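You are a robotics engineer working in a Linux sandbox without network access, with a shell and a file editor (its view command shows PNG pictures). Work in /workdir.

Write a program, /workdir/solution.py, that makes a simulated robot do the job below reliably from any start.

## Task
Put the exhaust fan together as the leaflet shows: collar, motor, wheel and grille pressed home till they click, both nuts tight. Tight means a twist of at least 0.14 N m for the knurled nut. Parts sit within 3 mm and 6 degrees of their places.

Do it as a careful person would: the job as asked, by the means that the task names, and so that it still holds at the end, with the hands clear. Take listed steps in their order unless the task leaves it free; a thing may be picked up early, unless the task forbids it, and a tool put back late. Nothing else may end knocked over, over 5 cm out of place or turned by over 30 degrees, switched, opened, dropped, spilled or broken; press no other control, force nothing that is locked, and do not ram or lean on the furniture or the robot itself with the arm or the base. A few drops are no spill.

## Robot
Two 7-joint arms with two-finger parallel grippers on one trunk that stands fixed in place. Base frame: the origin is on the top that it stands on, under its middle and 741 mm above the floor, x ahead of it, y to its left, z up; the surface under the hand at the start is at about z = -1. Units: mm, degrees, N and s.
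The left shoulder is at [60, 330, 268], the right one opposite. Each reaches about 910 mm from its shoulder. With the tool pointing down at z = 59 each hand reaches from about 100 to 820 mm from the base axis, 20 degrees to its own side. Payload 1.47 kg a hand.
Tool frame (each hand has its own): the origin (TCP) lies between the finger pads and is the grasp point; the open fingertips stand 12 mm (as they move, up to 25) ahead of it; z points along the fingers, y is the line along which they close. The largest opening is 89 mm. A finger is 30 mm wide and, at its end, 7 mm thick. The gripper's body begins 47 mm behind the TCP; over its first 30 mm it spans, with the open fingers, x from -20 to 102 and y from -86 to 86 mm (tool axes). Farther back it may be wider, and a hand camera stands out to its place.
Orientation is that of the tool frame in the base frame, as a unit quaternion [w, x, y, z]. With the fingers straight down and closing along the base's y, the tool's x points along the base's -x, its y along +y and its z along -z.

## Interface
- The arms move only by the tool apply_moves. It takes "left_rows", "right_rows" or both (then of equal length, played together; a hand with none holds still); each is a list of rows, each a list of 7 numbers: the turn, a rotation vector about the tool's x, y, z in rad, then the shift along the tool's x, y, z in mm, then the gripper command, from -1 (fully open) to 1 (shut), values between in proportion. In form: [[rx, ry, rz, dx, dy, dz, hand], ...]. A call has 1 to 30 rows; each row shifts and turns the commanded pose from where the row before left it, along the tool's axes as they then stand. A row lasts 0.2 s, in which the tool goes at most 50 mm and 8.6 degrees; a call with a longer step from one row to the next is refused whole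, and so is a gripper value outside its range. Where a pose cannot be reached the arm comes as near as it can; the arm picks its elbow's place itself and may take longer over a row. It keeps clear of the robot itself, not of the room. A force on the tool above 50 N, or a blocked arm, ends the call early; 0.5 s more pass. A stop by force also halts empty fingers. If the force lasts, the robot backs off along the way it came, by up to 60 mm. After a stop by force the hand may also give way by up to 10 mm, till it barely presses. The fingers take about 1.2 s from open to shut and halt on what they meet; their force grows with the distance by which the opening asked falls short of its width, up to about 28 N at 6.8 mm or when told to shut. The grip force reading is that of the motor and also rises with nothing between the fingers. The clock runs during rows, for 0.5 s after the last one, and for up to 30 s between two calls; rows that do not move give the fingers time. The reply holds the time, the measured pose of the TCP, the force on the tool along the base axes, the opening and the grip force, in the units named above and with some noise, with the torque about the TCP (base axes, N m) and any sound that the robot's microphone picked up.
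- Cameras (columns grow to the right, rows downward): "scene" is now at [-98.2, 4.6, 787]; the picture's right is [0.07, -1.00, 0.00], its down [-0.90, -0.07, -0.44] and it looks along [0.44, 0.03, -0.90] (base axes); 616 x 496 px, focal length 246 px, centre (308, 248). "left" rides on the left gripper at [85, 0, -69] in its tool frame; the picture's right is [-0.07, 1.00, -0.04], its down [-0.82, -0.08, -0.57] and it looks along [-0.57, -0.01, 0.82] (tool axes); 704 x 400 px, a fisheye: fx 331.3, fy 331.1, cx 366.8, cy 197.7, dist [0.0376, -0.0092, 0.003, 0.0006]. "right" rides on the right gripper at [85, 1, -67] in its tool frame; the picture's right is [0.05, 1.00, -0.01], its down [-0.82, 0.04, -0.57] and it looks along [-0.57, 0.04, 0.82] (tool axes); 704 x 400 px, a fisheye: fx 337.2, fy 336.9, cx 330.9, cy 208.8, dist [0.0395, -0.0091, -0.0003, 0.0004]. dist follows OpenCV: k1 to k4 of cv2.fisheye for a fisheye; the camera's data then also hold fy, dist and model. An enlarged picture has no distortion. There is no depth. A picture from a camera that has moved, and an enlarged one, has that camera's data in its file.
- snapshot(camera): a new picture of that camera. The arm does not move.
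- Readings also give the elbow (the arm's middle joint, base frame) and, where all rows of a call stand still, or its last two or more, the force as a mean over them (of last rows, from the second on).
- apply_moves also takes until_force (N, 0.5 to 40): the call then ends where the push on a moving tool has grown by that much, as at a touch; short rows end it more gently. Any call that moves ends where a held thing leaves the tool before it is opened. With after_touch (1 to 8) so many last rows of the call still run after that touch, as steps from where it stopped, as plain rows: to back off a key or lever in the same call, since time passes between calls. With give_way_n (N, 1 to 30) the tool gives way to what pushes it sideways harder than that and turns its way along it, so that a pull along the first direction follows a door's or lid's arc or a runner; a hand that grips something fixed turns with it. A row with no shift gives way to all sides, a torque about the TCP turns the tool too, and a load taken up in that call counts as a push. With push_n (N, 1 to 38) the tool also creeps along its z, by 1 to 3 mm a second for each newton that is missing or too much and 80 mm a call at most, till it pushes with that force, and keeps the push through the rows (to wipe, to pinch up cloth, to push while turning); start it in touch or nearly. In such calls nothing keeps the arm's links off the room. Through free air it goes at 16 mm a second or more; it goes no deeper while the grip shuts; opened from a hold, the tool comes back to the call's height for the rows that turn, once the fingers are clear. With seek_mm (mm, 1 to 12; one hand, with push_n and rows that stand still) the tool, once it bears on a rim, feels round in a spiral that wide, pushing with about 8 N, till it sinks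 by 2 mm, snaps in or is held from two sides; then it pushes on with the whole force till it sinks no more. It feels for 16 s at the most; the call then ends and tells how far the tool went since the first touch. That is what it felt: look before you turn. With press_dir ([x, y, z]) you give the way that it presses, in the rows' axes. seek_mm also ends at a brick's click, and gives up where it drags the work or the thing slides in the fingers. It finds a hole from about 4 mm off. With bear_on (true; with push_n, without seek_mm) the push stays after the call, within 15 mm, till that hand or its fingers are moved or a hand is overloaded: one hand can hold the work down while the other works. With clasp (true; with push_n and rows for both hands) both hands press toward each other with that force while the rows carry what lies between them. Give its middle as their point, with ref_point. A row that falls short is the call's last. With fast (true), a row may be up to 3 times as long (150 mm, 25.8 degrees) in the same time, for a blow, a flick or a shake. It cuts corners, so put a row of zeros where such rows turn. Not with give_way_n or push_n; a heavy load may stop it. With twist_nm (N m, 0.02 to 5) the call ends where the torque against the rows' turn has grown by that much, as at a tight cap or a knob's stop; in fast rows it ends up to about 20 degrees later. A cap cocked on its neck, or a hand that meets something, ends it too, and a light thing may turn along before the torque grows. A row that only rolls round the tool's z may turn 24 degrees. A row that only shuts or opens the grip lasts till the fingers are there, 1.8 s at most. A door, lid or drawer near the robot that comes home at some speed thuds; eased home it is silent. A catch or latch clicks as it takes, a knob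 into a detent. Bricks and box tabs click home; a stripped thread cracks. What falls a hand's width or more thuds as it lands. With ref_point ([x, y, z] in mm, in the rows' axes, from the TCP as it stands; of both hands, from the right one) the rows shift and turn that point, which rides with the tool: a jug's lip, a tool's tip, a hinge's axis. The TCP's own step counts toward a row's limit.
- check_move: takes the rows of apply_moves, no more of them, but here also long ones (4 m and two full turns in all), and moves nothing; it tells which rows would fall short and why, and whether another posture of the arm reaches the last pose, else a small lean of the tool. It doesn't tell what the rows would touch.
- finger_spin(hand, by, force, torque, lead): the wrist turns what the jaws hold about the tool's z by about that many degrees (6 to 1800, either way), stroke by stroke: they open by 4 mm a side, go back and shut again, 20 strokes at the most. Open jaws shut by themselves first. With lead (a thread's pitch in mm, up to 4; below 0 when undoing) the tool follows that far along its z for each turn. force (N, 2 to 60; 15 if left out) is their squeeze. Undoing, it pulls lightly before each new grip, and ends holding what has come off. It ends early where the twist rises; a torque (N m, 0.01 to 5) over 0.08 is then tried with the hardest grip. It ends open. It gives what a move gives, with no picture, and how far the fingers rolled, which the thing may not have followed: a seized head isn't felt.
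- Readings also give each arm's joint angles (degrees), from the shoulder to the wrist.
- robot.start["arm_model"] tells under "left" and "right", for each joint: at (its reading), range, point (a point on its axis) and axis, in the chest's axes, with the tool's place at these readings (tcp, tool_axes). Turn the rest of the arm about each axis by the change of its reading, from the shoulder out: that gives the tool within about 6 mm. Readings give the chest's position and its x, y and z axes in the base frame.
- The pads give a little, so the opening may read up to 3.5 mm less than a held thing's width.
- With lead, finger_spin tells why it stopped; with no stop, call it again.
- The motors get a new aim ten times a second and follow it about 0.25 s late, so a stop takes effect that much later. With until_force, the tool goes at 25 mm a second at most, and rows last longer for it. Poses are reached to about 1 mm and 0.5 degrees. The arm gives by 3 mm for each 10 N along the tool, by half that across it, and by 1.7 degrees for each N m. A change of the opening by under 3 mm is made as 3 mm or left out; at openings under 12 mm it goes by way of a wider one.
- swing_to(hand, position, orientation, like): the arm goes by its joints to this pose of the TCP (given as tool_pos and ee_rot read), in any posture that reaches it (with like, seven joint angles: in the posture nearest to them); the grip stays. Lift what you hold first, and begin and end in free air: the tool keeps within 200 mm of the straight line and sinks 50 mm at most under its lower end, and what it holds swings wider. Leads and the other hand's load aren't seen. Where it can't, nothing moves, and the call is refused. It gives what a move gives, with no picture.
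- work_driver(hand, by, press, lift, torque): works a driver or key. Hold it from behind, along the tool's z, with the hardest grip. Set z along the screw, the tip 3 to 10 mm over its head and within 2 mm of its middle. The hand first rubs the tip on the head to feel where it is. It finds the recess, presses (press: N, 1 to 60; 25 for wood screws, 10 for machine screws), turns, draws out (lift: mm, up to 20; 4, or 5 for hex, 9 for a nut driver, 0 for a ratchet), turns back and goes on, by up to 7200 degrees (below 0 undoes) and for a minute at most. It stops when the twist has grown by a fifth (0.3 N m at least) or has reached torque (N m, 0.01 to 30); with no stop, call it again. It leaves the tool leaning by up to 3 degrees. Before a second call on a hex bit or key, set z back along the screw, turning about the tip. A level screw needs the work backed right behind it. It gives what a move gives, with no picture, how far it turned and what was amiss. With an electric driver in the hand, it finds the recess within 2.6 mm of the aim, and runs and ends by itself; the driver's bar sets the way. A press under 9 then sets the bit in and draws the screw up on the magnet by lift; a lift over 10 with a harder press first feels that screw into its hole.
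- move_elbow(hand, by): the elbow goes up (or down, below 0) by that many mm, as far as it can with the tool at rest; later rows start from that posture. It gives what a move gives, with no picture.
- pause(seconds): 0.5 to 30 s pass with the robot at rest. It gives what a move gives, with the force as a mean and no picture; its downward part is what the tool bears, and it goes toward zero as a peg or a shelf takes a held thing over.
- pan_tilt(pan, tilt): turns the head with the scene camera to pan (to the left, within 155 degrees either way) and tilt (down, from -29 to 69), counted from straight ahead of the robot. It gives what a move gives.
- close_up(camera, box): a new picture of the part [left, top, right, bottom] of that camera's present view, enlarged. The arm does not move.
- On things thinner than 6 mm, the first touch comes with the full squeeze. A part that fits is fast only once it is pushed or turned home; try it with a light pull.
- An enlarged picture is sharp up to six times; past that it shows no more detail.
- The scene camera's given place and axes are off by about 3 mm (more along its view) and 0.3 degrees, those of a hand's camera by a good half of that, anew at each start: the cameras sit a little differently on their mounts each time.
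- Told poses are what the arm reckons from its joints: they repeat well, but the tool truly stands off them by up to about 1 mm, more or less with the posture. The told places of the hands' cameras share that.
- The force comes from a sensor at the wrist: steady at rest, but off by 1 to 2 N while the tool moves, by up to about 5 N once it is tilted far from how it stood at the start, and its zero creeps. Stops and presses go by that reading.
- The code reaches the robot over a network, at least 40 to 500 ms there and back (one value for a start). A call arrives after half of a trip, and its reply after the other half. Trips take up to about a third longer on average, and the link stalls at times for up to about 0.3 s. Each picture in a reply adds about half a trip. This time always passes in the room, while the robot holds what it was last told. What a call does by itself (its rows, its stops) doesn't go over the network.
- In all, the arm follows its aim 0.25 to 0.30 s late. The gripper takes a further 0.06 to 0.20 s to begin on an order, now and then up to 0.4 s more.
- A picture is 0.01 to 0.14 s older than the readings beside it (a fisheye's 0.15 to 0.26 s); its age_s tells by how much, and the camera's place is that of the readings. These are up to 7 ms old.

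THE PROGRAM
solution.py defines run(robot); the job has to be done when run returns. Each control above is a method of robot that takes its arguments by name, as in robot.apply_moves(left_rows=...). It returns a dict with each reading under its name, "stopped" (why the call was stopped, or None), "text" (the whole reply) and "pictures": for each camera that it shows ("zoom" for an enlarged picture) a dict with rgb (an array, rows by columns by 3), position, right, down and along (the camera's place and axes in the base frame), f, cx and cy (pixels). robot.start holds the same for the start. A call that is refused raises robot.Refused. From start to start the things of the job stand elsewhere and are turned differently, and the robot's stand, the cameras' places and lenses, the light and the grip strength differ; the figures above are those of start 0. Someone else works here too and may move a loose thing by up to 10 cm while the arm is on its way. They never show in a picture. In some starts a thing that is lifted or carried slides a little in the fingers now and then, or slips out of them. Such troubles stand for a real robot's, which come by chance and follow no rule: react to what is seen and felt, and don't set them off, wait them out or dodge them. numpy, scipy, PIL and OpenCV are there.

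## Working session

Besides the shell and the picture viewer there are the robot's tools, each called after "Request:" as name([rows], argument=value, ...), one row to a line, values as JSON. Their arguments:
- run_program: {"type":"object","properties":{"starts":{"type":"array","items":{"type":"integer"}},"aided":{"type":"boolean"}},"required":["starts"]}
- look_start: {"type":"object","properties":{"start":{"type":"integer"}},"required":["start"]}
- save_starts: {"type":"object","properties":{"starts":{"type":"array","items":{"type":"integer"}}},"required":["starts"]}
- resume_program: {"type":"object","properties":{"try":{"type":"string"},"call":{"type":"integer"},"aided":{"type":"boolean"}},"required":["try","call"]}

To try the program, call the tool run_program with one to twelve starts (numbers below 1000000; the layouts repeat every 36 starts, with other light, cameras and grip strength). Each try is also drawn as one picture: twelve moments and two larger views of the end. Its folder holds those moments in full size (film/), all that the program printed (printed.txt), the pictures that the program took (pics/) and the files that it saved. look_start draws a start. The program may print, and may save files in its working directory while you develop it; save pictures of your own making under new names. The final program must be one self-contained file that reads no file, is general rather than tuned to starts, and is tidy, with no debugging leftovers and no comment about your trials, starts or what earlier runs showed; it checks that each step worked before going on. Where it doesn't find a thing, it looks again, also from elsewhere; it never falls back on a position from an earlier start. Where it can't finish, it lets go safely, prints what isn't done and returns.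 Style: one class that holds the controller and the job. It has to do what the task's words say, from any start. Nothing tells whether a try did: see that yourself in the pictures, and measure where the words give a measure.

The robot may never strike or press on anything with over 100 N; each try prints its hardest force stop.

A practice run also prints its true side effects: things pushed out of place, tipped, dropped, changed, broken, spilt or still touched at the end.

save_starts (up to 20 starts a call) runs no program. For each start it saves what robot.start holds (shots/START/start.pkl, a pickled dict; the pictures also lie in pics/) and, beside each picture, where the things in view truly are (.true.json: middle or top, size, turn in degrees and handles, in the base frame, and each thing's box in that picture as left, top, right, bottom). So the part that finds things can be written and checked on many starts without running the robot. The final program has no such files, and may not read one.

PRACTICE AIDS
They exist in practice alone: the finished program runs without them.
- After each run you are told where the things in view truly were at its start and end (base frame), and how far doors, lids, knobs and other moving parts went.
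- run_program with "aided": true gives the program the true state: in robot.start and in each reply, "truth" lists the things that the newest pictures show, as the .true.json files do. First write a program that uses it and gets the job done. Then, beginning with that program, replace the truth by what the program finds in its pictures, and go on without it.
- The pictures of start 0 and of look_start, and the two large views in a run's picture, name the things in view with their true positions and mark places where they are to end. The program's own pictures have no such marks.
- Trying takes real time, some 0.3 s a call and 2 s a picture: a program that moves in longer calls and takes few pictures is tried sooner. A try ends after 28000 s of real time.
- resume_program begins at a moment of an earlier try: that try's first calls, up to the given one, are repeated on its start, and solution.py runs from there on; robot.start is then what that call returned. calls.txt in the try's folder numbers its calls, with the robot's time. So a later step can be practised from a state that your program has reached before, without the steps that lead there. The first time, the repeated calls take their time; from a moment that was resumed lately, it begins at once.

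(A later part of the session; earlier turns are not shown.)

Request:
run_program(starts=[1006,1009,1113,1116,1056,1063,1094,1005,1114,1017,1051,1119])

```text
start 1006: the program ran to its end; ended at 1239 s after 451 calls; force stops 0; side effects: none; picture: runs/054_start1006/film.png
truly, at the start (base frame, mm): fan housing middle [525.0, 120.0, 49.0], turned -126.0 degrees; damper flap middle [102.0, 146.0, 48.0], turned -175.0 degrees; inlet plate middle [256.0, -14.0, 7.0], turned -11.0 degrees; duct collar middle [852.0, 50.0, 30.0], turned 77.0 degrees; fan motor middle [598.0, -139.0, 24.0], turned -17.0 degrees; blower wheel middle [469.0, -119.0, 19.0], turned -34.0 degrees; knurled nut middle [310.0, 140.0, 4.0], turned -137.0 degrees; knurled nut middle [110.0, -105.0, 4.0], turned 38.0 degrees; fan grille middle [822.0, -171.0, 24.0], turned -119.0 degrees; leaflet middle [437.0, -369.0, 129.0], turned 175.0 degrees; slotted block middle [101.0, 146.0, 14.0], turned -175.0 degrees
truly, at the end (base frame, mm): fan housing middle [523.0, 118.0, 49.0], turned -126.0 degrees; damper flap middle [457.0, 27.0, 55.0], turned -126.0 degrees; inlet plate middle [525.0, 120.0, 102.0], turned 54.0 degrees; duct collar middle [449.0, 17.0, 49.0], turned -126.0 degrees; fan motor middle [525.0, 121.0, 28.0], turned 23.0 degrees; blower wheel middle [525.0, 121.0, 57.0], turned -26.0 degrees; knurled nut middle [572.0, 185.0, 101.0], turned -127.0 degrees; knurled nut middle [479.0, 57.0, 101.0], turned 8.0 degrees; fan grille middle [525.0, 121.0, 113.0], turned -126.0 degrees
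Trying again, as the collar is no longer where it was.
The fan is assembled.

start 1009: the program ran to its end; ended at 1122 s after 470 calls; force stops 0; side effects: none; picture: runs/054_start1009/film.png
truly, at the start (base frame, mm): fan housing middle [244.0, -39.0, 50.0], turned -122.0 degrees; damper flap middle [330.0, -383.0, 48.0], turned -68.0 degrees; inlet plate middle [484.0, -287.0, 8.0], turned -159.0 degrees; duct collar middle [289.0, -268.0, 30.0], turned 89.0 degrees; fan motor middle [478.0, 203.0, 24.0], turned 138.0 degrees; blower wheel middle [198.0, 283.0, 19.0], turned -95.0 degrees; knurled nut middle [79.0, -77.0, 5.0], turned -87.0 degrees; knurled nut middle [107.0, -227.0, 5.0], turned -110.0 degrees; fan grille middle [481.0, 425.0, 24.0], turned 82.0 degrees; leaflet middle [667.0, 47.0, 129.0], turned -81.0 degrees; slotted block middle [330.0, -384.0, 14.0], turned -68.0 degrees
truly, at the end (base frame, mm): fan housing middle [273.0, 10.0, 50.0], turned -122.0 degrees; damper flap middle [214.0, -86.0, 56.0], turned 58.0 degrees; inlet plate middle [276.0, 14.0, 103.0], turned -122.0 degrees; duct collar middle [207.0, -97.0, 50.0], turned -122.0 degrees; fan motor middle [276.0, 14.0, 29.0], turned 33.0 degrees; blower wheel middle [276.0, 14.0, 58.0], turned 144.0 degrees; knurled nut middle [234.0, -54.0, 102.0], turned -117.0 degrees; fan grille middle [276.0, 14.0, 114.0], turned 58.0 degrees
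Trying again, as the collar slipped out of the fingers.
Trying again, as the motor slipped out of the fingers.
Trying again, as the motor was not between the fingers.
Trying again, as the motor slipped out of the fingers.
The fan is assembled.

start 1113: the program ran to its end; ended at 1071 s after 434 calls; force stops 0; side effects: none; picture: runs/054_start1113/film.png
truly, at the start (base frame, mm): fan housing middle [278.0, 210.0, 52.0], turned -4.0 degrees; damper flap middle [281.0, -246.0, 51.0], turned -104.0 degrees; inlet plate middle [477.0, -228.0, 10.0], turned 118.0 degrees; duct collar middle [127.0, -39.0, 33.0], turned -85.0 degrees; fan motor middle [474.0, 172.0, 27.0], turned -55.0 degrees; blower wheel middle [100.0, 522.0, 22.0], turned 143.0 degrees; knurled nut middle [499.0, 102.0, 7.0], turned 137.0 degrees; knurled nut middle [26.0, 239.0, 7.0], turned 168.0 degrees; fan grille middle [404.0, 497.0, 27.0], turned -83.0 degrees; leaflet middle [657.0, 174.0, 131.0], turned -89.0 degrees; slotted block middle [280.0, -248.0, 17.0], turned -104.0 degrees
truly, at the end (base frame, mm): fan housing middle [276.0, 167.0, 52.0], turned -5.0 degrees; damper flap middle [388.0, 159.0, 58.0], turned -4.0 degrees; inlet plate middle [272.0, 167.0, 105.0], turned 175.0 degrees; duct collar middle [401.0, 157.0, 52.0], turned -5.0 degrees; fan motor middle [272.0, 167.0, 31.0], turned -45.0 degrees; blower wheel middle [272.0, 167.0, 60.0], turned -27.0 degrees; knurled nut middle [351.0, 161.0, 104.0], turned 40.0 degrees; fan grille middle [272.0, 167.0, 116.0], turned 176.0 degrees
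Trying again, as the collar is no longer where it was.
The fan is assembled.

start 1116: the program ran to its end; ended at 910 s after 399 calls; force stops 0; side effects: none; picture: runs/054_start1116/film.png
truly, at the start (base frame, mm): fan housing middle [374.0, 87.0, 49.0], turned -124.0 degrees; damper flap middle [246.0, -347.0, 47.0], turned -80.0 degrees; inlet plate middle [421.0, -155.0, 7.0], turned -79.0 degrees; duct collar middle [82.0, 196.0, 29.0], turned -52.0 degrees; fan motor middle [159.0, -36.0, 23.0], turned 144.0 degrees; blower wheel middle [249.0, -250.0, 18.0], turned -179.0 degrees; knurled nut middle [177.0, -92.0, 4.0], turned -119.0 degrees; knurled nut middle [398.0, -411.0, 4.0], turned 68.0 degrees; fan grille middle [454.0, 447.0, 23.0], turned -93.0 degrees; slotted block middle [246.0, -348.0, 13.0], turned -80.0 degrees; leaflet middle [673.0, 35.0, 128.0], turned -86.0 degrees
truly, at the end (base frame, mm): fan housing middle [374.0, 88.0, 49.0], turned -124.0 degrees; damper flap middle [311.0, -6.0, 54.0], turned -124.0 degrees; inlet plate middle [378.0, 92.0, 102.0], turned -124.0 degrees; duct collar middle [304.0, -16.0, 48.0], turned -124.0 degrees; fan motor middle [377.0, 91.0, 27.0], turned 81.0 degrees; blower wheel middle [377.0, 91.0, 56.0], turned 176.0 degrees; knurled nut middle [421.0, 157.0, 101.0], turned -89.0 degrees; knurled nut middle [332.0, 26.0, 101.0], turned 130.0 degrees; fan grille middle [377.0, 91.0, 112.0], turned -124.0 degrees
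The fan is assembled.

start 1056: the program ran to its end; ended at 919 s after 409 calls; force stops 0; side effects: none; picture: runs/054_start1056/film.png
truly, at the start (base frame, mm): fan housing middle [498.0, -30.0, 48.0], turned -86.0 degrees; damper flap middle [144.0, 113.0, 46.0], turned 138.0 degrees; inlet plate middle [242.0, -110.0, 6.0], turned 8.0 degrees; duct collar middle [859.0, 16.0, 28.0], turned -123.0 degrees; fan motor middle [718.0, 50.0, 22.0], turned -158.0 degrees; blower wheel middle [305.0, 100.0, 17.0], turned 146.0 degrees; knurled nut middle [255.0, 203.0, 3.0], turned -36.0 degrees; knurled nut middle [432.0, 233.0, 3.0], turned 177.0 degrees; fan grille middle [848.0, -219.0, 22.0], turned -180.0 degrees; leaflet middle [469.0, -365.0, 127.0], turned 174.0 degrees; slotted block middle [143.0, 114.0, 12.0], turned 138.0 degrees
truly, at the end (base frame, mm): fan housing middle [499.0, -30.0, 48.0], turned -86.0 degrees; damper flap middle [506.0, -143.0, 53.0], turned 94.0 degrees; inlet plate middle [499.0, -26.0, 101.0], turned 94.0 degrees; duct collar middle [507.0, -155.0, 47.0], turned -86.0 degrees; fan motor middle [498.0, -26.0, 26.0], turned 146.0 degrees; blower wheel middle [498.0, -26.0, 55.0], turned 151.0 degrees; knurled nut middle [493.0, 53.0, 100.0], turned -56.0 degrees; knurled nut middle [504.0, -105.0, 100.0], turned 125.0 degrees; fan grille middle [498.0, -26.0, 111.0], turned -176.0 degrees
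The fan is assembled.

start 1063: the program ran to its end; ended at 875 s after 394 calls; force stops 0; side effects: none; picture: runs/054_start1063/film.png
truly, at the start (base frame, mm): fan housing middle [319.0, 228.0, 53.0], turned -94.0 degrees; damper flap middle [178.0, -185.0, 52.0], turned -92.0 degrees; inlet plate middle [427.0, -32.0, 11.0], turned 176.0 degrees; duct collar middle [198.0, 451.0, 34.0], turned 19.0 degrees; fan motor middle [63.0, 144.0, 28.0], turned 144.0 degrees; blower wheel middle [178.0, -28.0, 23.0], turned 22.0 degrees; knurled nut middle [180.0, 231.0, 8.0], turned 64.0 degrees; knurled nut middle [281.0, -149.0, 8.0], turned -7.0 degrees; fan grille middle [408.0, 505.0, 28.0], turned -94.0 degrees; leaflet middle [652.0, 245.0, 132.0], turned -87.0 degrees
truly, at the end (base frame, mm): fan housing middle [319.0, 227.0, 53.0], turned -94.0 degrees; damper flap middle [310.0, 114.0, 59.0], turned 86.0 degrees; inlet plate middle [320.0, 231.0, 106.0], turned -95.0 degrees; duct collar middle [309.0, 102.0, 53.0], turned -94.0 degrees; fan motor middle [319.0, 232.0, 32.0], turned 83.0 degrees; blower wheel middle [319.0, 232.0, 61.0], turned 3.0 degrees; knurled nut middle [325.0, 310.0, 105.0], turned 86.0 degrees; knurled nut middle [313.0, 153.0, 105.0], turned -3.0 degrees; fan grille middle [319.0, 232.0, 117.0], turned -94.0 degrees
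The fan is assembled.

start 1094: the program ran to its end; ended at 923 s after 407 calls; force stops 0; side effects: none; picture: runs/054_start1094/film.png
truly, at the start (base frame, mm): fan housing middle [406.0, -83.0, 44.0], turned 166.0 degrees; damper flap middle [217.0, -546.0, 43.0], turned -76.0 degrees; inlet plate middle [460.0, -547.0, 2.0], turned -162.0 degrees; duct collar middle [108.0, -456.0, 25.0], turned -15.0 degrees; fan motor middle [83.0, -226.0, 19.0], turned -124.0 degrees; blower wheel middle [214.0, 156.0, 14.0], turned -11.0 degrees; knurled nut middle [258.0, -182.0, -1.0], turned -55.0 degrees; knurled nut middle [208.0, -296.0, -1.0], turned 64.0 degrees; fan grille middle [527.0, 163.0, 19.0], turned -168.0 degrees; slotted block middle [217.0, -547.0, 9.0], turned -76.0 degrees; leaflet middle [666.0, -180.0, 123.0], turned -86.0 degrees
truly, at the end (base frame, mm): fan housing middle [406.0, -82.0, 44.0], turned 166.0 degrees; damper flap middle [297.0, -55.0, 50.0], turned -14.0 degrees; inlet plate middle [411.0, -84.0, 97.0], turned 166.0 degrees; duct collar middle [285.0, -52.0, 44.0], turned 166.0 degrees; fan motor middle [410.0, -83.0, 23.0], turned -108.0 degrees; blower wheel middle [410.0, -83.0, 52.0], turned -40.0 degrees; knurled nut middle [334.0, -64.0, 96.0], turned 14.0 degrees; knurled nut middle [487.0, -103.0, 96.0], turned 133.0 degrees; fan grille middle [410.0, -83.0, 108.0], turned -104.0 degrees
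Trying again, as the plate was not between the fingers.
The fan is assembled.

start 1005: the program ran to its end; ended at 1043 s after 444 calls; force stops 0; side effects: none; picture: runs/054_start1005/film.png
truly, at the start (base frame, mm): fan housing middle [278.0, 209.0, 46.0], turned -4.0 degrees; damper flap middle [281.0, -247.0, 44.0], turned -104.0 degrees; inlet plate middle [477.0, -228.0, 4.0], turned 118.0 degrees; duct collar middle [127.0, -39.0, 26.0], turned -85.0 degrees; fan motor middle [474.0, 172.0, 20.0], turned -55.0 degrees; blower wheel middle [100.0, 522.0, 15.0], turned 143.0 degrees; knurled nut middle [499.0, 102.0, 1.0], turned 137.0 degrees; knurled nut middle [26.0, 239.0, 1.0], turned 168.0 degrees; fan grille middle [405.0, 496.0, 20.0], turned -83.0 degrees; leaflet middle [657.0, 173.0, 125.0], turned -89.0 degrees; slotted block middle [280.0, -248.0, 10.0], turned -104.0 degrees
truly, at the end (base frame, mm): fan housing middle [277.0, 165.0, 46.0], turned -5.0 degrees; damper flap middle [388.0, 156.0, 51.0], turned -5.0 degrees; inlet plate middle [273.0, 165.0, 99.0], turned 175.0 degrees; duct collar middle [401.0, 154.0, 45.0], turned -5.0 degrees; fan motor middle [272.0, 165.0, 24.0], turned -44.0 degrees; blower wheel middle [272.0, 165.0, 53.0], turned -27.0 degrees; knurled nut middle [351.0, 159.0, 98.0], turned 156.0 degrees; fan grille middle [272.0, 165.0, 109.0], turned 175.0 degrees
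Trying again, as the fingers did not get to the collar.
The fan is assembled.

start 1114: the program ran to its end; ended at 1017 s after 425 calls; force stops 0; side effects: none; picture: runs/054_start1114/film.png
truly, at the start (base frame, mm): fan housing middle [579.0, 165.0, 53.0], turned -126.0 degrees; damper flap middle [157.0, 191.0, 52.0], turned -175.0 degrees; inlet plate middle [311.0, 32.0, 11.0], turned -11.0 degrees; duct collar middle [907.0, 95.0, 34.0], turned 77.0 degrees; fan motor middle [652.0, -94.0, 28.0], turned -17.0 degrees; blower wheel middle [524.0, -74.0, 23.0], turned -34.0 degrees; knurled nut middle [364.0, 185.0, 8.0], turned -137.0 degrees; knurled nut middle [165.0, -60.0, 8.0], turned 38.0 degrees; fan grille middle [876.0, -125.0, 28.0], turned -119.0 degrees; leaflet middle [491.0, -325.0, 132.0], turned 175.0 degrees; slotted block middle [156.0, 191.0, 18.0], turned -175.0 degrees
truly, at the end (base frame, mm): fan housing middle [578.0, 165.0, 53.0], turned -126.0 degrees; damper flap middle [512.0, 73.0, 59.0], turned -125.0 degrees; inlet plate middle [582.0, 169.0, 106.0], turned 54.0 degrees; duct collar middle [505.0, 63.0, 53.0], turned -125.0 degrees; fan motor middle [581.0, 169.0, 32.0], turned 23.0 degrees; blower wheel middle [581.0, 169.0, 61.0], turned 4.0 degrees; knurled nut middle [535.0, 104.0, 105.0], turned 138.0 degrees; knurled nut middle [627.0, 233.0, 105.0], turned 66.0 degrees; fan grille middle [581.0, 169.0, 117.0], turned -126.0 degrees
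Trying again, as the collar lay where no hand could get at it.
The fan is assembled.

start 1017: the program ran to its end; ended at 1016 s after 405 calls; force stops 0; side effects: none; picture: runs/054_start1017/film.png
truly, at the start (base frame, mm): fan housing middle [373.0, -155.0, 53.0], turned 97.0 degrees; damper flap middle [193.0, -461.0, 52.0], turned -100.0 degrees; inlet plate middle [445.0, -374.0, 11.0], turned -76.0 degrees; duct collar middle [256.0, 228.0, 34.0], turned 21.0 degrees; fan motor middle [178.0, 86.0, 28.0], turned -125.0 degrees; blower wheel middle [170.0, -191.0, 23.0], turned 58.0 degrees; knurled nut middle [257.0, -372.0, 8.0], turned -161.0 degrees; knurled nut middle [111.0, 43.0, 8.0], turned -85.0 degrees; fan grille middle [534.0, 211.0, 28.0], turned 80.0 degrees; leaflet middle [643.0, -141.0, 133.0], turned -87.0 degrees; slotted block middle [192.0, -462.0, 18.0], turned -100.0 degrees
truly, at the end (base frame, mm): fan housing middle [371.0, -156.0, 53.0], turned 97.0 degrees; damper flap middle [356.0, -43.0, 59.0], turned -83.0 degrees; inlet plate middle [371.0, -160.0, 106.0], turned -83.0 degrees; duct collar middle [355.0, -31.0, 53.0], turned 97.0 degrees; fan motor middle [371.0, -160.0, 32.0], turned -104.0 degrees; blower wheel middle [371.0, -160.0, 61.0], turned 5.0 degrees; knurled nut middle [381.0, -238.0, 105.0], turned -87.0 degrees; knurled nut middle [361.0, -82.0, 105.0], turned -89.0 degrees; fan grille middle [371.0, -160.0, 117.0], turned 97.0 degrees
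Trying again, as the wheel is no longer where it was.
The fan is assembled.

start 1051: the simulator could not run this start; take another

start 1119: the program ran to its end; ended at 982 s after 445 calls; force stops 0; side effects: none; picture: runs/054_start1119/film.png
truly, at the start (base frame, mm): fan housing middle [174.0, 97.0, 51.0], turned 80.0 degrees; damper flap middle [255.0, -284.0, 49.0], turned -72.0 degrees; inlet plate middle [527.0, -207.0, 9.0], turned 128.0 degrees; duct collar middle [55.0, 473.0, 31.0], turned 68.0 degrees; fan motor middle [311.0, 338.0, 25.0], turned -50.0 degrees; blower wheel middle [171.0, -142.0, 20.0], turned 170.0 degrees; knurled nut middle [348.0, 57.0, 6.0], turned 5.0 degrees; knurled nut middle [399.0, 190.0, 6.0], turned 48.0 degrees; fan grille middle [288.0, 566.0, 25.0], turned 75.0 degrees; leaflet middle [609.0, 242.0, 130.0], turned -87.0 degrees
truly, at the end (base frame, mm): fan housing middle [205.0, 90.0, 51.0], turned 82.0 degrees; damper flap middle [220.0, 201.0, 56.0], turned -98.0 degrees; inlet plate middle [204.0, 86.0, 104.0], turned 82.0 degrees; duct collar middle [222.0, 215.0, 50.0], turned 82.0 degrees; fan motor middle [204.0, 86.0, 29.0], turned -58.0 degrees; blower wheel middle [204.0, 86.0, 58.0], turned 71.0 degrees; knurled nut middle [193.0, 8.0, 103.0], turned -55.0 degrees; knurled nut middle [215.0, 164.0, 103.0], turned 81.0 degrees; fan grille middle [204.0, 86.0, 115.0], turned -8.0 degrees
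Trying again, as the plate slipped out of the fingers.
Trying again, as the plate slipped out of the fingers.
The fan is assembled.
```

Request:
run_program(starts=[156,157,158,159,160,161,162,163,164,165,166,167])

```text
start 156: the program ran to its end; ended at 1052 s after 384 calls; force stops 0; side effects: none; picture: runs/055_start156/film.png
truly, at the start (base frame, mm): fan housing middle [498.0, -30.0, 47.0], turned -86.0 degrees; damper flap middle [144.0, 113.0, 46.0], turned 138.0 degrees; inlet plate middle [242.0, -110.0, 5.0], turned 8.0 degrees; duct collar middle [859.0, 16.0, 28.0], turned -123.0 degrees; fan motor middle [718.0, 49.0, 22.0], turned -158.0 degrees; blower wheel middle [305.0, 100.0, 17.0], turned 146.0 degrees; knurled nut middle [255.0, 203.0, 2.0], turned -36.0 degrees; knurled nut middle [432.0, 233.0, 2.0], turned 177.0 degrees; fan grille middle [848.0, -219.0, 22.0], turned -180.0 degrees; leaflet middle [469.0, -365.0, 126.0], turned 174.0 degrees; slotted block middle [143.0, 114.0, 12.0], turned 138.0 degrees
truly, at the end (base frame, mm): fan housing middle [497.0, -30.0, 47.0], turned -86.0 degrees; damper flap middle [505.0, -142.0, 53.0], turned 94.0 degrees; inlet plate middle [496.0, -26.0, 100.0], turned 94.0 degrees; duct collar middle [506.0, -155.0, 47.0], turned -86.0 degrees; fan motor middle [497.0, -26.0, 26.0], turned 147.0 degrees; blower wheel middle [497.0, -26.0, 55.0], turned 104.0 degrees; knurled nut middle [502.0, -105.0, 99.0], turned -115.0 degrees; knurled nut middle [491.0, 53.0, 99.0], turned 176.0 degrees; fan grille middle [497.0, -26.0, 111.0], turned -176.0 degrees
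The fan is assembled.

start 157: the program ran to its end; ended at 855 s after 377 calls; force stops 0; side effects: none; picture: runs/055_start157/film.png
truly, at the start (base frame, mm): fan housing middle [326.0, -26.0, 51.0], turned 94.0 degrees; damper flap middle [165.0, -431.0, 50.0], turned -97.0 degrees; inlet plate middle [456.0, -315.0, 9.0], turned -176.0 degrees; duct collar middle [250.0, -314.0, 32.0], turned 8.0 degrees; fan motor middle [141.0, 155.0, 26.0], turned 132.0 degrees; blower wheel middle [218.0, 324.0, 21.0], turned 7.0 degrees; knurled nut middle [179.0, 17.0, 6.0], turned -40.0 degrees; knurled nut middle [137.0, -4.0, 6.0], turned 111.0 degrees; fan grille middle [458.0, 352.0, 26.0], turned -31.0 degrees; leaflet middle [678.0, -43.0, 130.0], turned -87.0 degrees
truly, at the end (base frame, mm): fan housing middle [325.0, -26.0, 51.0], turned 94.0 degrees; damper flap middle [318.0, 87.0, 57.0], turned -86.0 degrees; inlet plate middle [325.0, -30.0, 104.0], turned -87.0 degrees; duct collar middle [318.0, 99.0, 51.0], turned 94.0 degrees; fan motor middle [326.0, -30.0, 30.0], turned 44.0 degrees; blower wheel middle [326.0, -30.0, 59.0], turned 10.0 degrees; knurled nut middle [331.0, -109.0, 103.0], turned -161.0 degrees; knurled nut middle [321.0, 49.0, 103.0], turned 30.0 degrees; fan grille middle [326.0, -30.0, 115.0], turned 4.0 degrees
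The fan is assembled.

start 158: the program ran to its end; ended at 924 s after 419 calls; force stops 1, the hardest at 50 N; side effects: none; picture: runs/055_start158/film.png
truly, at the start (base frame, mm): fan housing middle [406.0, -83.0, 46.0], turned 166.0 degrees; damper flap middle [217.0, -546.0, 45.0], turned -76.0 degrees; inlet plate middle [460.0, -547.0, 4.0], turned -162.0 degrees; duct collar middle [108.0, -456.0, 27.0], turned -15.0 degrees; fan motor middle [83.0, -226.0, 21.0], turned -124.0 degrees; blower wheel middle [214.0, 156.0, 16.0], turned -11.0 degrees; knurled nut middle [258.0, -182.0, 1.0], turned -55.0 degrees; knurled nut middle [208.0, -296.0, 1.0], turned 64.0 degrees; fan grille middle [527.0, 163.0, 21.0], turned -168.0 degrees; slotted block middle [217.0, -547.0, 11.0], turned -76.0 degrees; leaflet middle [666.0, -180.0, 125.0], turned -86.0 degrees
truly, at the end (base frame, mm): fan housing middle [406.0, -82.0, 46.0], turned 166.0 degrees; damper flap middle [298.0, -55.0, 52.0], turned -14.0 degrees; inlet plate middle [411.0, -83.0, 99.0], turned -14.0 degrees; duct collar middle [284.0, -53.0, 46.0], turned 166.0 degrees; blower wheel middle [410.0, -83.0, 54.0], turned -40.0 degrees; knurled nut middle [487.0, -102.0, 98.0], turned 43.0 degrees; knurled nut middle [334.0, -65.0, 98.0], turned 154.0 degrees; fan grille middle [410.0, -83.0, 110.0], turned 76.0 degrees
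Trying again, as the grille was not between the fingers.
The fan is assembled.

start 159: the program ran to its end; ended at 931 s after 415 calls; force stops 0; side effects: none; picture: runs/055_start159/film.png
truly, at the start (base frame, mm): fan housing middle [307.0, 135.0, 50.0], turned 79.0 degrees; damper flap middle [268.0, -308.0, 48.0], turned -46.0 degrees; inlet plate middle [457.0, -225.0, 8.0], turned -78.0 degrees; duct collar middle [102.0, -179.0, 30.0], turned 146.0 degrees; fan motor middle [509.0, 199.0, 24.0], turned 109.0 degrees; blower wheel middle [198.0, 487.0, 19.0], turned -158.0 degrees; knurled nut middle [206.0, 357.0, 5.0], turned 85.0 degrees; knurled nut middle [376.0, -60.0, 5.0], turned -158.0 degrees; fan grille middle [401.0, 525.0, 24.0], turned 23.0 degrees; leaflet middle [658.0, 117.0, 129.0], turned -87.0 degrees
truly, at the end (base frame, mm): fan housing middle [307.0, 135.0, 50.0], turned 79.0 degrees; damper flap middle [329.0, 246.0, 56.0], turned -101.0 degrees; inlet plate middle [305.0, 131.0, 103.0], turned -102.0 degrees; duct collar middle [331.0, 258.0, 50.0], turned 79.0 degrees; fan motor middle [306.0, 131.0, 29.0], turned 159.0 degrees; blower wheel middle [306.0, 131.0, 58.0], turned 146.0 degrees; knurled nut middle [321.0, 208.0, 102.0], turned 2.0 degrees; fan grille middle [306.0, 131.0, 114.0], turned -12.0 degrees
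Trying again, as the nut 1 was not between the fingers.
The fan is assembled.

start 160: the program ran to its end; ended at 1000 s after 444 calls; force stops 0; side effects: none; picture: runs/055_start160/film.png
truly, at the start (base frame, mm): fan housing middle [289.0, 308.0, 51.0], turned -6.0 degrees; damper flap middle [183.0, -182.0, 50.0], turned -144.0 degrees; inlet plate middle [416.0, -181.0, 9.0], turned 8.0 degrees; duct collar middle [170.0, -42.0, 32.0], turned -151.0 degrees; fan motor middle [476.0, 327.0, 26.0], turned -96.0 degrees; blower wheel middle [66.0, 507.0, 21.0], turned -112.0 degrees; knurled nut middle [308.0, 8.0, 6.0], turned 15.0 degrees; knurled nut middle [255.0, 142.0, 6.0], turned 35.0 degrees; fan grille middle [478.0, 552.0, 26.0], turned -95.0 degrees; leaflet middle [673.0, 176.0, 131.0], turned -92.0 degrees; slotted block middle [182.0, -182.0, 16.0], turned -144.0 degrees
truly, at the end (base frame, mm): fan housing middle [327.0, 305.0, 51.0], turned -6.0 degrees; damper flap middle [439.0, 292.0, 57.0], turned 174.0 degrees; inlet plate middle [324.0, 304.0, 104.0], turned -6.0 degrees; duct collar middle [452.0, 291.0, 51.0], turned -6.0 degrees; fan motor middle [323.0, 305.0, 30.0], turned -147.0 degrees; blower wheel middle [323.0, 305.0, 59.0], turned 122.0 degrees; knurled nut middle [402.0, 297.0, 103.0], turned 64.0 degrees; fan grille middle [323.0, 305.0, 115.0], turned -6.0 degrees
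The fan is assembled.

start 161: the program ran to its end; ended at 1062 s after 404 calls; force stops 0; side effects: none; picture: runs/055_start161/film.png
truly, at the start (base frame, mm): fan housing middle [398.0, 94.0, 47.0], turned 48.0 degrees; damper flap middle [187.0, -264.0, 46.0], turned -124.0 degrees; inlet plate middle [414.0, -234.0, 5.0], turned 117.0 degrees; duct collar middle [192.0, -139.0, 28.0], turned 85.0 degrees; fan motor middle [133.0, 165.0, 22.0], turned 60.0 degrees; blower wheel middle [276.0, 355.0, 17.0], turned 17.0 degrees; knurled nut middle [27.0, -86.0, 2.0], turned -179.0 degrees; knurled nut middle [116.0, -9.0, 2.0], turned -27.0 degrees; fan grille middle [454.0, 341.0, 22.0], turned -10.0 degrees; leaflet middle [659.0, 80.0, 126.0], turned -97.0 degrees; slotted block middle [186.0, -265.0, 12.0], turned -124.0 degrees
truly, at the end (base frame, mm): fan housing middle [399.0, 93.0, 47.0], turned 48.0 degrees; damper flap middle [475.0, 177.0, 53.0], turned -133.0 degrees; inlet plate middle [396.0, 89.0, 100.0], turned 48.0 degrees; duct collar middle [483.0, 185.0, 47.0], turned 47.0 degrees; blower wheel middle [396.0, 90.0, 55.0], turned 4.0 degrees; fan grille middle [396.0, 90.0, 111.0], turned -42.0 degrees
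Trying again, as the grille was not between the fingers.
The fan is assembled.

start 162: the program ran to its end; ended at 974 s after 430 calls; force stops 0; side effects: none; picture: runs/055_start162/film.png
truly, at the start (base frame, mm): fan housing middle [320.0, 0.0, 47.0], turned 96.0 degrees; damper flap middle [220.0, -391.0, 46.0], turned -135.0 degrees; inlet plate middle [515.0, -345.0, 5.0], turned 159.0 degrees; duct collar middle [188.0, -259.0, 28.0], turned 24.0 degrees; fan motor middle [134.0, 208.0, 22.0], turned -155.0 degrees; blower wheel middle [242.0, 213.0, 17.0], turned 177.0 degrees; knurled nut middle [469.0, -93.0, 2.0], turned 94.0 degrees; knurled nut middle [168.0, -68.0, 2.0], turned 26.0 degrees; fan grille middle [447.0, 250.0, 22.0], turned -97.0 degrees; leaflet middle [657.0, -27.0, 126.0], turned -93.0 degrees; slotted block middle [220.0, -392.0, 12.0], turned -135.0 degrees
truly, at the end (base frame, mm): fan housing middle [323.0, -45.0, 47.0], turned 95.0 degrees; damper flap middle [312.0, 67.0, 53.0], turned -85.0 degrees; inlet plate middle [323.0, -49.0, 100.0], turned -85.0 degrees; duct collar middle [311.0, 80.0, 47.0], turned 95.0 degrees; fan motor middle [323.0, -49.0, 26.0], turned -118.0 degrees; blower wheel middle [323.0, -49.0, 55.0], turned 152.0 degrees; knurled nut middle [331.0, -128.0, 99.0], turned 34.0 degrees; knurled nut middle [316.0, 29.0, 99.0], turned 130.0 degrees; fan grille middle [323.0, -49.0, 111.0], turned -85.0 degrees
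The fan is assembled.

start 163: the program ran to its end; ended at 1127 s after 531 calls; force stops 0; side effects: none; picture: runs/055_start163/film.png
truly, at the start (base frame, mm): fan housing middle [558.0, 50.0, 48.0], turned 176.0 degrees; damper flap middle [145.0, 191.0, 46.0], turned 177.0 degrees; inlet plate middle [298.0, -58.0, 6.0], turned 86.0 degrees; duct collar middle [781.0, 171.0, 28.0], turned -71.0 degrees; fan motor middle [474.0, 306.0, 22.0], turned 54.0 degrees; blower wheel middle [302.0, 191.0, 17.0], turned -68.0 degrees; knurled nut middle [561.0, 189.0, 3.0], turned -26.0 degrees; knurled nut middle [181.0, 88.0, 3.0], turned -97.0 degrees; fan grille middle [835.0, -39.0, 22.0], turned 176.0 degrees; leaflet middle [575.0, -283.0, 127.0], turned -177.0 degrees; slotted block middle [144.0, 191.0, 12.0], turned 177.0 degrees
truly, at the end (base frame, mm): fan housing middle [467.0, 58.0, 48.0], turned 179.0 degrees; damper flap middle [356.0, 59.0, 53.0], turned 179.0 degrees; inlet plate middle [471.0, 57.0, 101.0], turned 179.0 degrees; duct collar middle [342.0, 59.0, 47.0], turned 179.0 degrees; fan motor middle [472.0, 58.0, 26.0], turned -31.0 degrees; blower wheel middle [472.0, 58.0, 55.0], turned -95.0 degrees; knurled nut middle [393.0, 59.0, 100.0], turned -44.0 degrees; knurled nut middle [551.0, 57.0, 100.0], turned -150.0 degrees; fan grille middle [472.0, 58.0, 112.0], turned -91.0 degrees
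Trying again, as the motor slipped out of the fingers.
Trying again, as the fingers did not get to the nut 1.
Trying again, as the fingers did not get to the nut 1.
Trying again, as the fingers did not get to the nut 1.
Trying again, as the fingers did not get to the nut 1.
The fan is assembled.

start 164: the program ran to its end; ended at 1047 s after 427 calls; force stops 0; side effects: none; picture: runs/055_start164/film.png
truly, at the start (base frame, mm): fan housing middle [275.0, -65.0, 53.0], turned -82.0 degrees; damper flap middle [296.0, -486.0, 52.0], turned -48.0 degrees; inlet plate middle [516.0, -458.0, 11.0], turned -113.0 degrees; duct collar middle [239.0, -312.0, 34.0], turned 87.0 degrees; fan motor middle [467.0, 88.0, 28.0], turned -31.0 degrees; blower wheel middle [162.0, 184.0, 23.0], turned 25.0 degrees; knurled nut middle [260.0, -400.0, 8.0], turned -156.0 degrees; knurled nut middle [22.0, -230.0, 8.0], turned 64.0 degrees; fan grille middle [449.0, 274.0, 28.0], turned 176.0 degrees; leaflet middle [683.0, -74.0, 132.0], turned -89.0 degrees; slotted block middle [297.0, -487.0, 18.0], turned -48.0 degrees
truly, at the end (base frame, mm): fan housing middle [275.0, -63.0, 53.0], turned -82.0 degrees; damper flap middle [290.0, -174.0, 59.0], turned 98.0 degrees; inlet plate middle [275.0, -58.0, 106.0], turned -82.0 degrees; duct collar middle [292.0, -187.0, 53.0], turned -82.0 degrees; fan motor middle [275.0, -58.0, 32.0], turned 20.0 degrees; blower wheel middle [275.0, -58.0, 61.0], turned 78.0 degrees; knurled nut middle [285.0, -137.0, 105.0], turned -117.0 degrees; fan grille middle [275.0, -58.0, 117.0], turned -172.0 degrees
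Trying again, as the motor was not between the fingers.
The fan is assembled.

start 165: the program ran to its end; ended at 1112 s after 462 calls; force stops 0; side effects: none; picture: runs/055_start165/film.png
truly, at the start (base frame, mm): fan housing middle [239.0, -138.0, 53.0], turned -166.0 degrees; damper flap middle [199.0, -523.0, 51.0], turned -105.0 degrees; inlet plate middle [442.0, -395.0, 11.0], turned -83.0 degrees; duct collar middle [413.0, -103.0, 33.0], turned -147.0 degrees; fan motor middle [118.0, -25.0, 27.0], turned 25.0 degrees; blower wheel middle [114.0, 153.0, 22.0], turned 147.0 degrees; knurled nut middle [92.0, -173.0, 8.0], turned 23.0 degrees; knurled nut middle [208.0, -405.0, 8.0], turned 151.0 degrees; fan grille middle [355.0, 139.0, 27.0], turned -81.0 degrees; slotted block middle [199.0, -524.0, 17.0], turned -105.0 degrees; leaflet middle [624.0, -94.0, 132.0], turned -83.0 degrees
truly, at the end (base frame, mm): fan housing middle [292.0, -123.0, 53.0], turned -167.0 degrees; damper flap middle [181.0, -150.0, 59.0], turned 13.0 degrees; inlet plate middle [296.0, -122.0, 106.0], turned 14.0 degrees; duct collar middle [170.0, -152.0, 52.0], turned -167.0 degrees; fan motor middle [296.0, -122.0, 31.0], turned -141.0 degrees; blower wheel middle [296.0, -122.0, 61.0], turned -50.0 degrees; knurled nut middle [373.0, -104.0, 105.0], turned -96.0 degrees; knurled nut middle [219.0, -141.0, 105.0], turned -111.0 degrees; fan grille middle [296.0, -122.0, 117.0], turned -167.0 degrees
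Trying again, as the collar lay where no hand could get at it.
Trying again, as the collar lay where no hand could get at it.
Trying again, as there is no free way for the left arm.
The fan is assembled.

start 166: the program ran to its end; ended at 1049 s after 387 calls; force stops 0; side effects: none; picture: runs/055_start166/film.png
truly, at the start (base frame, mm): fan housing middle [369.0, 119.0, 49.0], turned -74.0 degrees; damper flap middle [138.0, 6.0, 48.0], turned -139.0 degrees; inlet plate middle [282.0, -133.0, 7.0], turned -96.0 degrees; duct collar middle [580.0, 34.0, 30.0], turned 34.0 degrees; fan motor middle [720.0, 183.0, 24.0], turned -110.0 degrees; blower wheel middle [830.0, 88.0, 19.0], turned 19.0 degrees; knurled nut middle [677.0, 26.0, 4.0], turned -73.0 degrees; knurled nut middle [161.0, 179.0, 4.0], turned 125.0 degrees; fan grille middle [822.0, -145.0, 24.0], turned -15.0 degrees; leaflet middle [501.0, -378.0, 128.0], turned 173.0 degrees; slotted block middle [137.0, 5.0, 14.0], turned -139.0 degrees
truly, at the end (base frame, mm): fan housing middle [368.0, 124.0, 49.0], turned -74.0 degrees; damper flap middle [399.0, 15.0, 55.0], turned -74.0 degrees; inlet plate middle [367.0, 128.0, 102.0], turned -74.0 degrees; duct collar middle [402.0, 3.0, 49.0], turned -74.0 degrees; fan motor middle [367.0, 128.0, 28.0], turned -167.0 degrees; blower wheel middle [367.0, 128.0, 57.0], turned -39.0 degrees; knurled nut middle [345.0, 204.0, 101.0], turned -99.0 degrees; knurled nut middle [388.0, 52.0, 101.0], turned -112.0 degrees; fan grille middle [367.0, 128.0, 113.0], turned 16.0 degrees
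The fan is assembled.

start 167: the program ran to its end; ended at 1098 s after 482 calls; force stops 0; side effects: none; picture: runs/055_start167/film.png
truly, at the start (base frame, mm): fan housing middle [389.0, -84.0, 53.0], turned 32.0 degrees; damper flap middle [230.0, -403.0, 51.0], turned -117.0 degrees; inlet plate middle [483.0, -323.0, 11.0], turned 13.0 degrees; duct collar middle [438.0, -571.0, 33.0], turned -77.0 degrees; fan motor middle [216.0, 187.0, 27.0], turned 25.0 degrees; blower wheel middle [92.0, 125.0, 22.0], turned 166.0 degrees; knurled nut middle [125.0, -187.0, 8.0], turned -156.0 degrees; knurled nut middle [295.0, -297.0, 8.0], turned -28.0 degrees; fan grille middle [383.0, 209.0, 27.0], turned -75.0 degrees; leaflet middle [668.0, -66.0, 132.0], turned -85.0 degrees; slotted block middle [230.0, -404.0, 17.0], turned -117.0 degrees
truly, at the end (base frame, mm): fan housing middle [387.0, -83.0, 53.0], turned 31.0 degrees; damper flap middle [484.0, -23.0, 59.0], turned -148.0 degrees; inlet plate middle [383.0, -85.0, 106.0], turned -149.0 degrees; duct collar middle [494.0, -17.0, 52.0], turned 31.0 degrees; fan motor middle [383.0, -85.0, 31.0], turned -19.0 degrees; blower wheel middle [383.0, -85.0, 61.0], turned 152.0 degrees; knurled nut middle [316.0, -126.0, 105.0], turned 85.0 degrees; knurled nut middle [451.0, -44.0, 105.0], turned 15.0 degrees; fan grille middle [383.0, -85.0, 117.0], turned -149.0 degrees
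Trying again, as the collar slipped out of the fingers.
Trying again, as the flap slipped out of the fingers.
Trying again, as the nut 2 slipped out of the fingers.
Trying again, as the nut 2 lies another way round.
Trying again, as the nut 2 slipped out of the fingers.
The fan is assembled.
```

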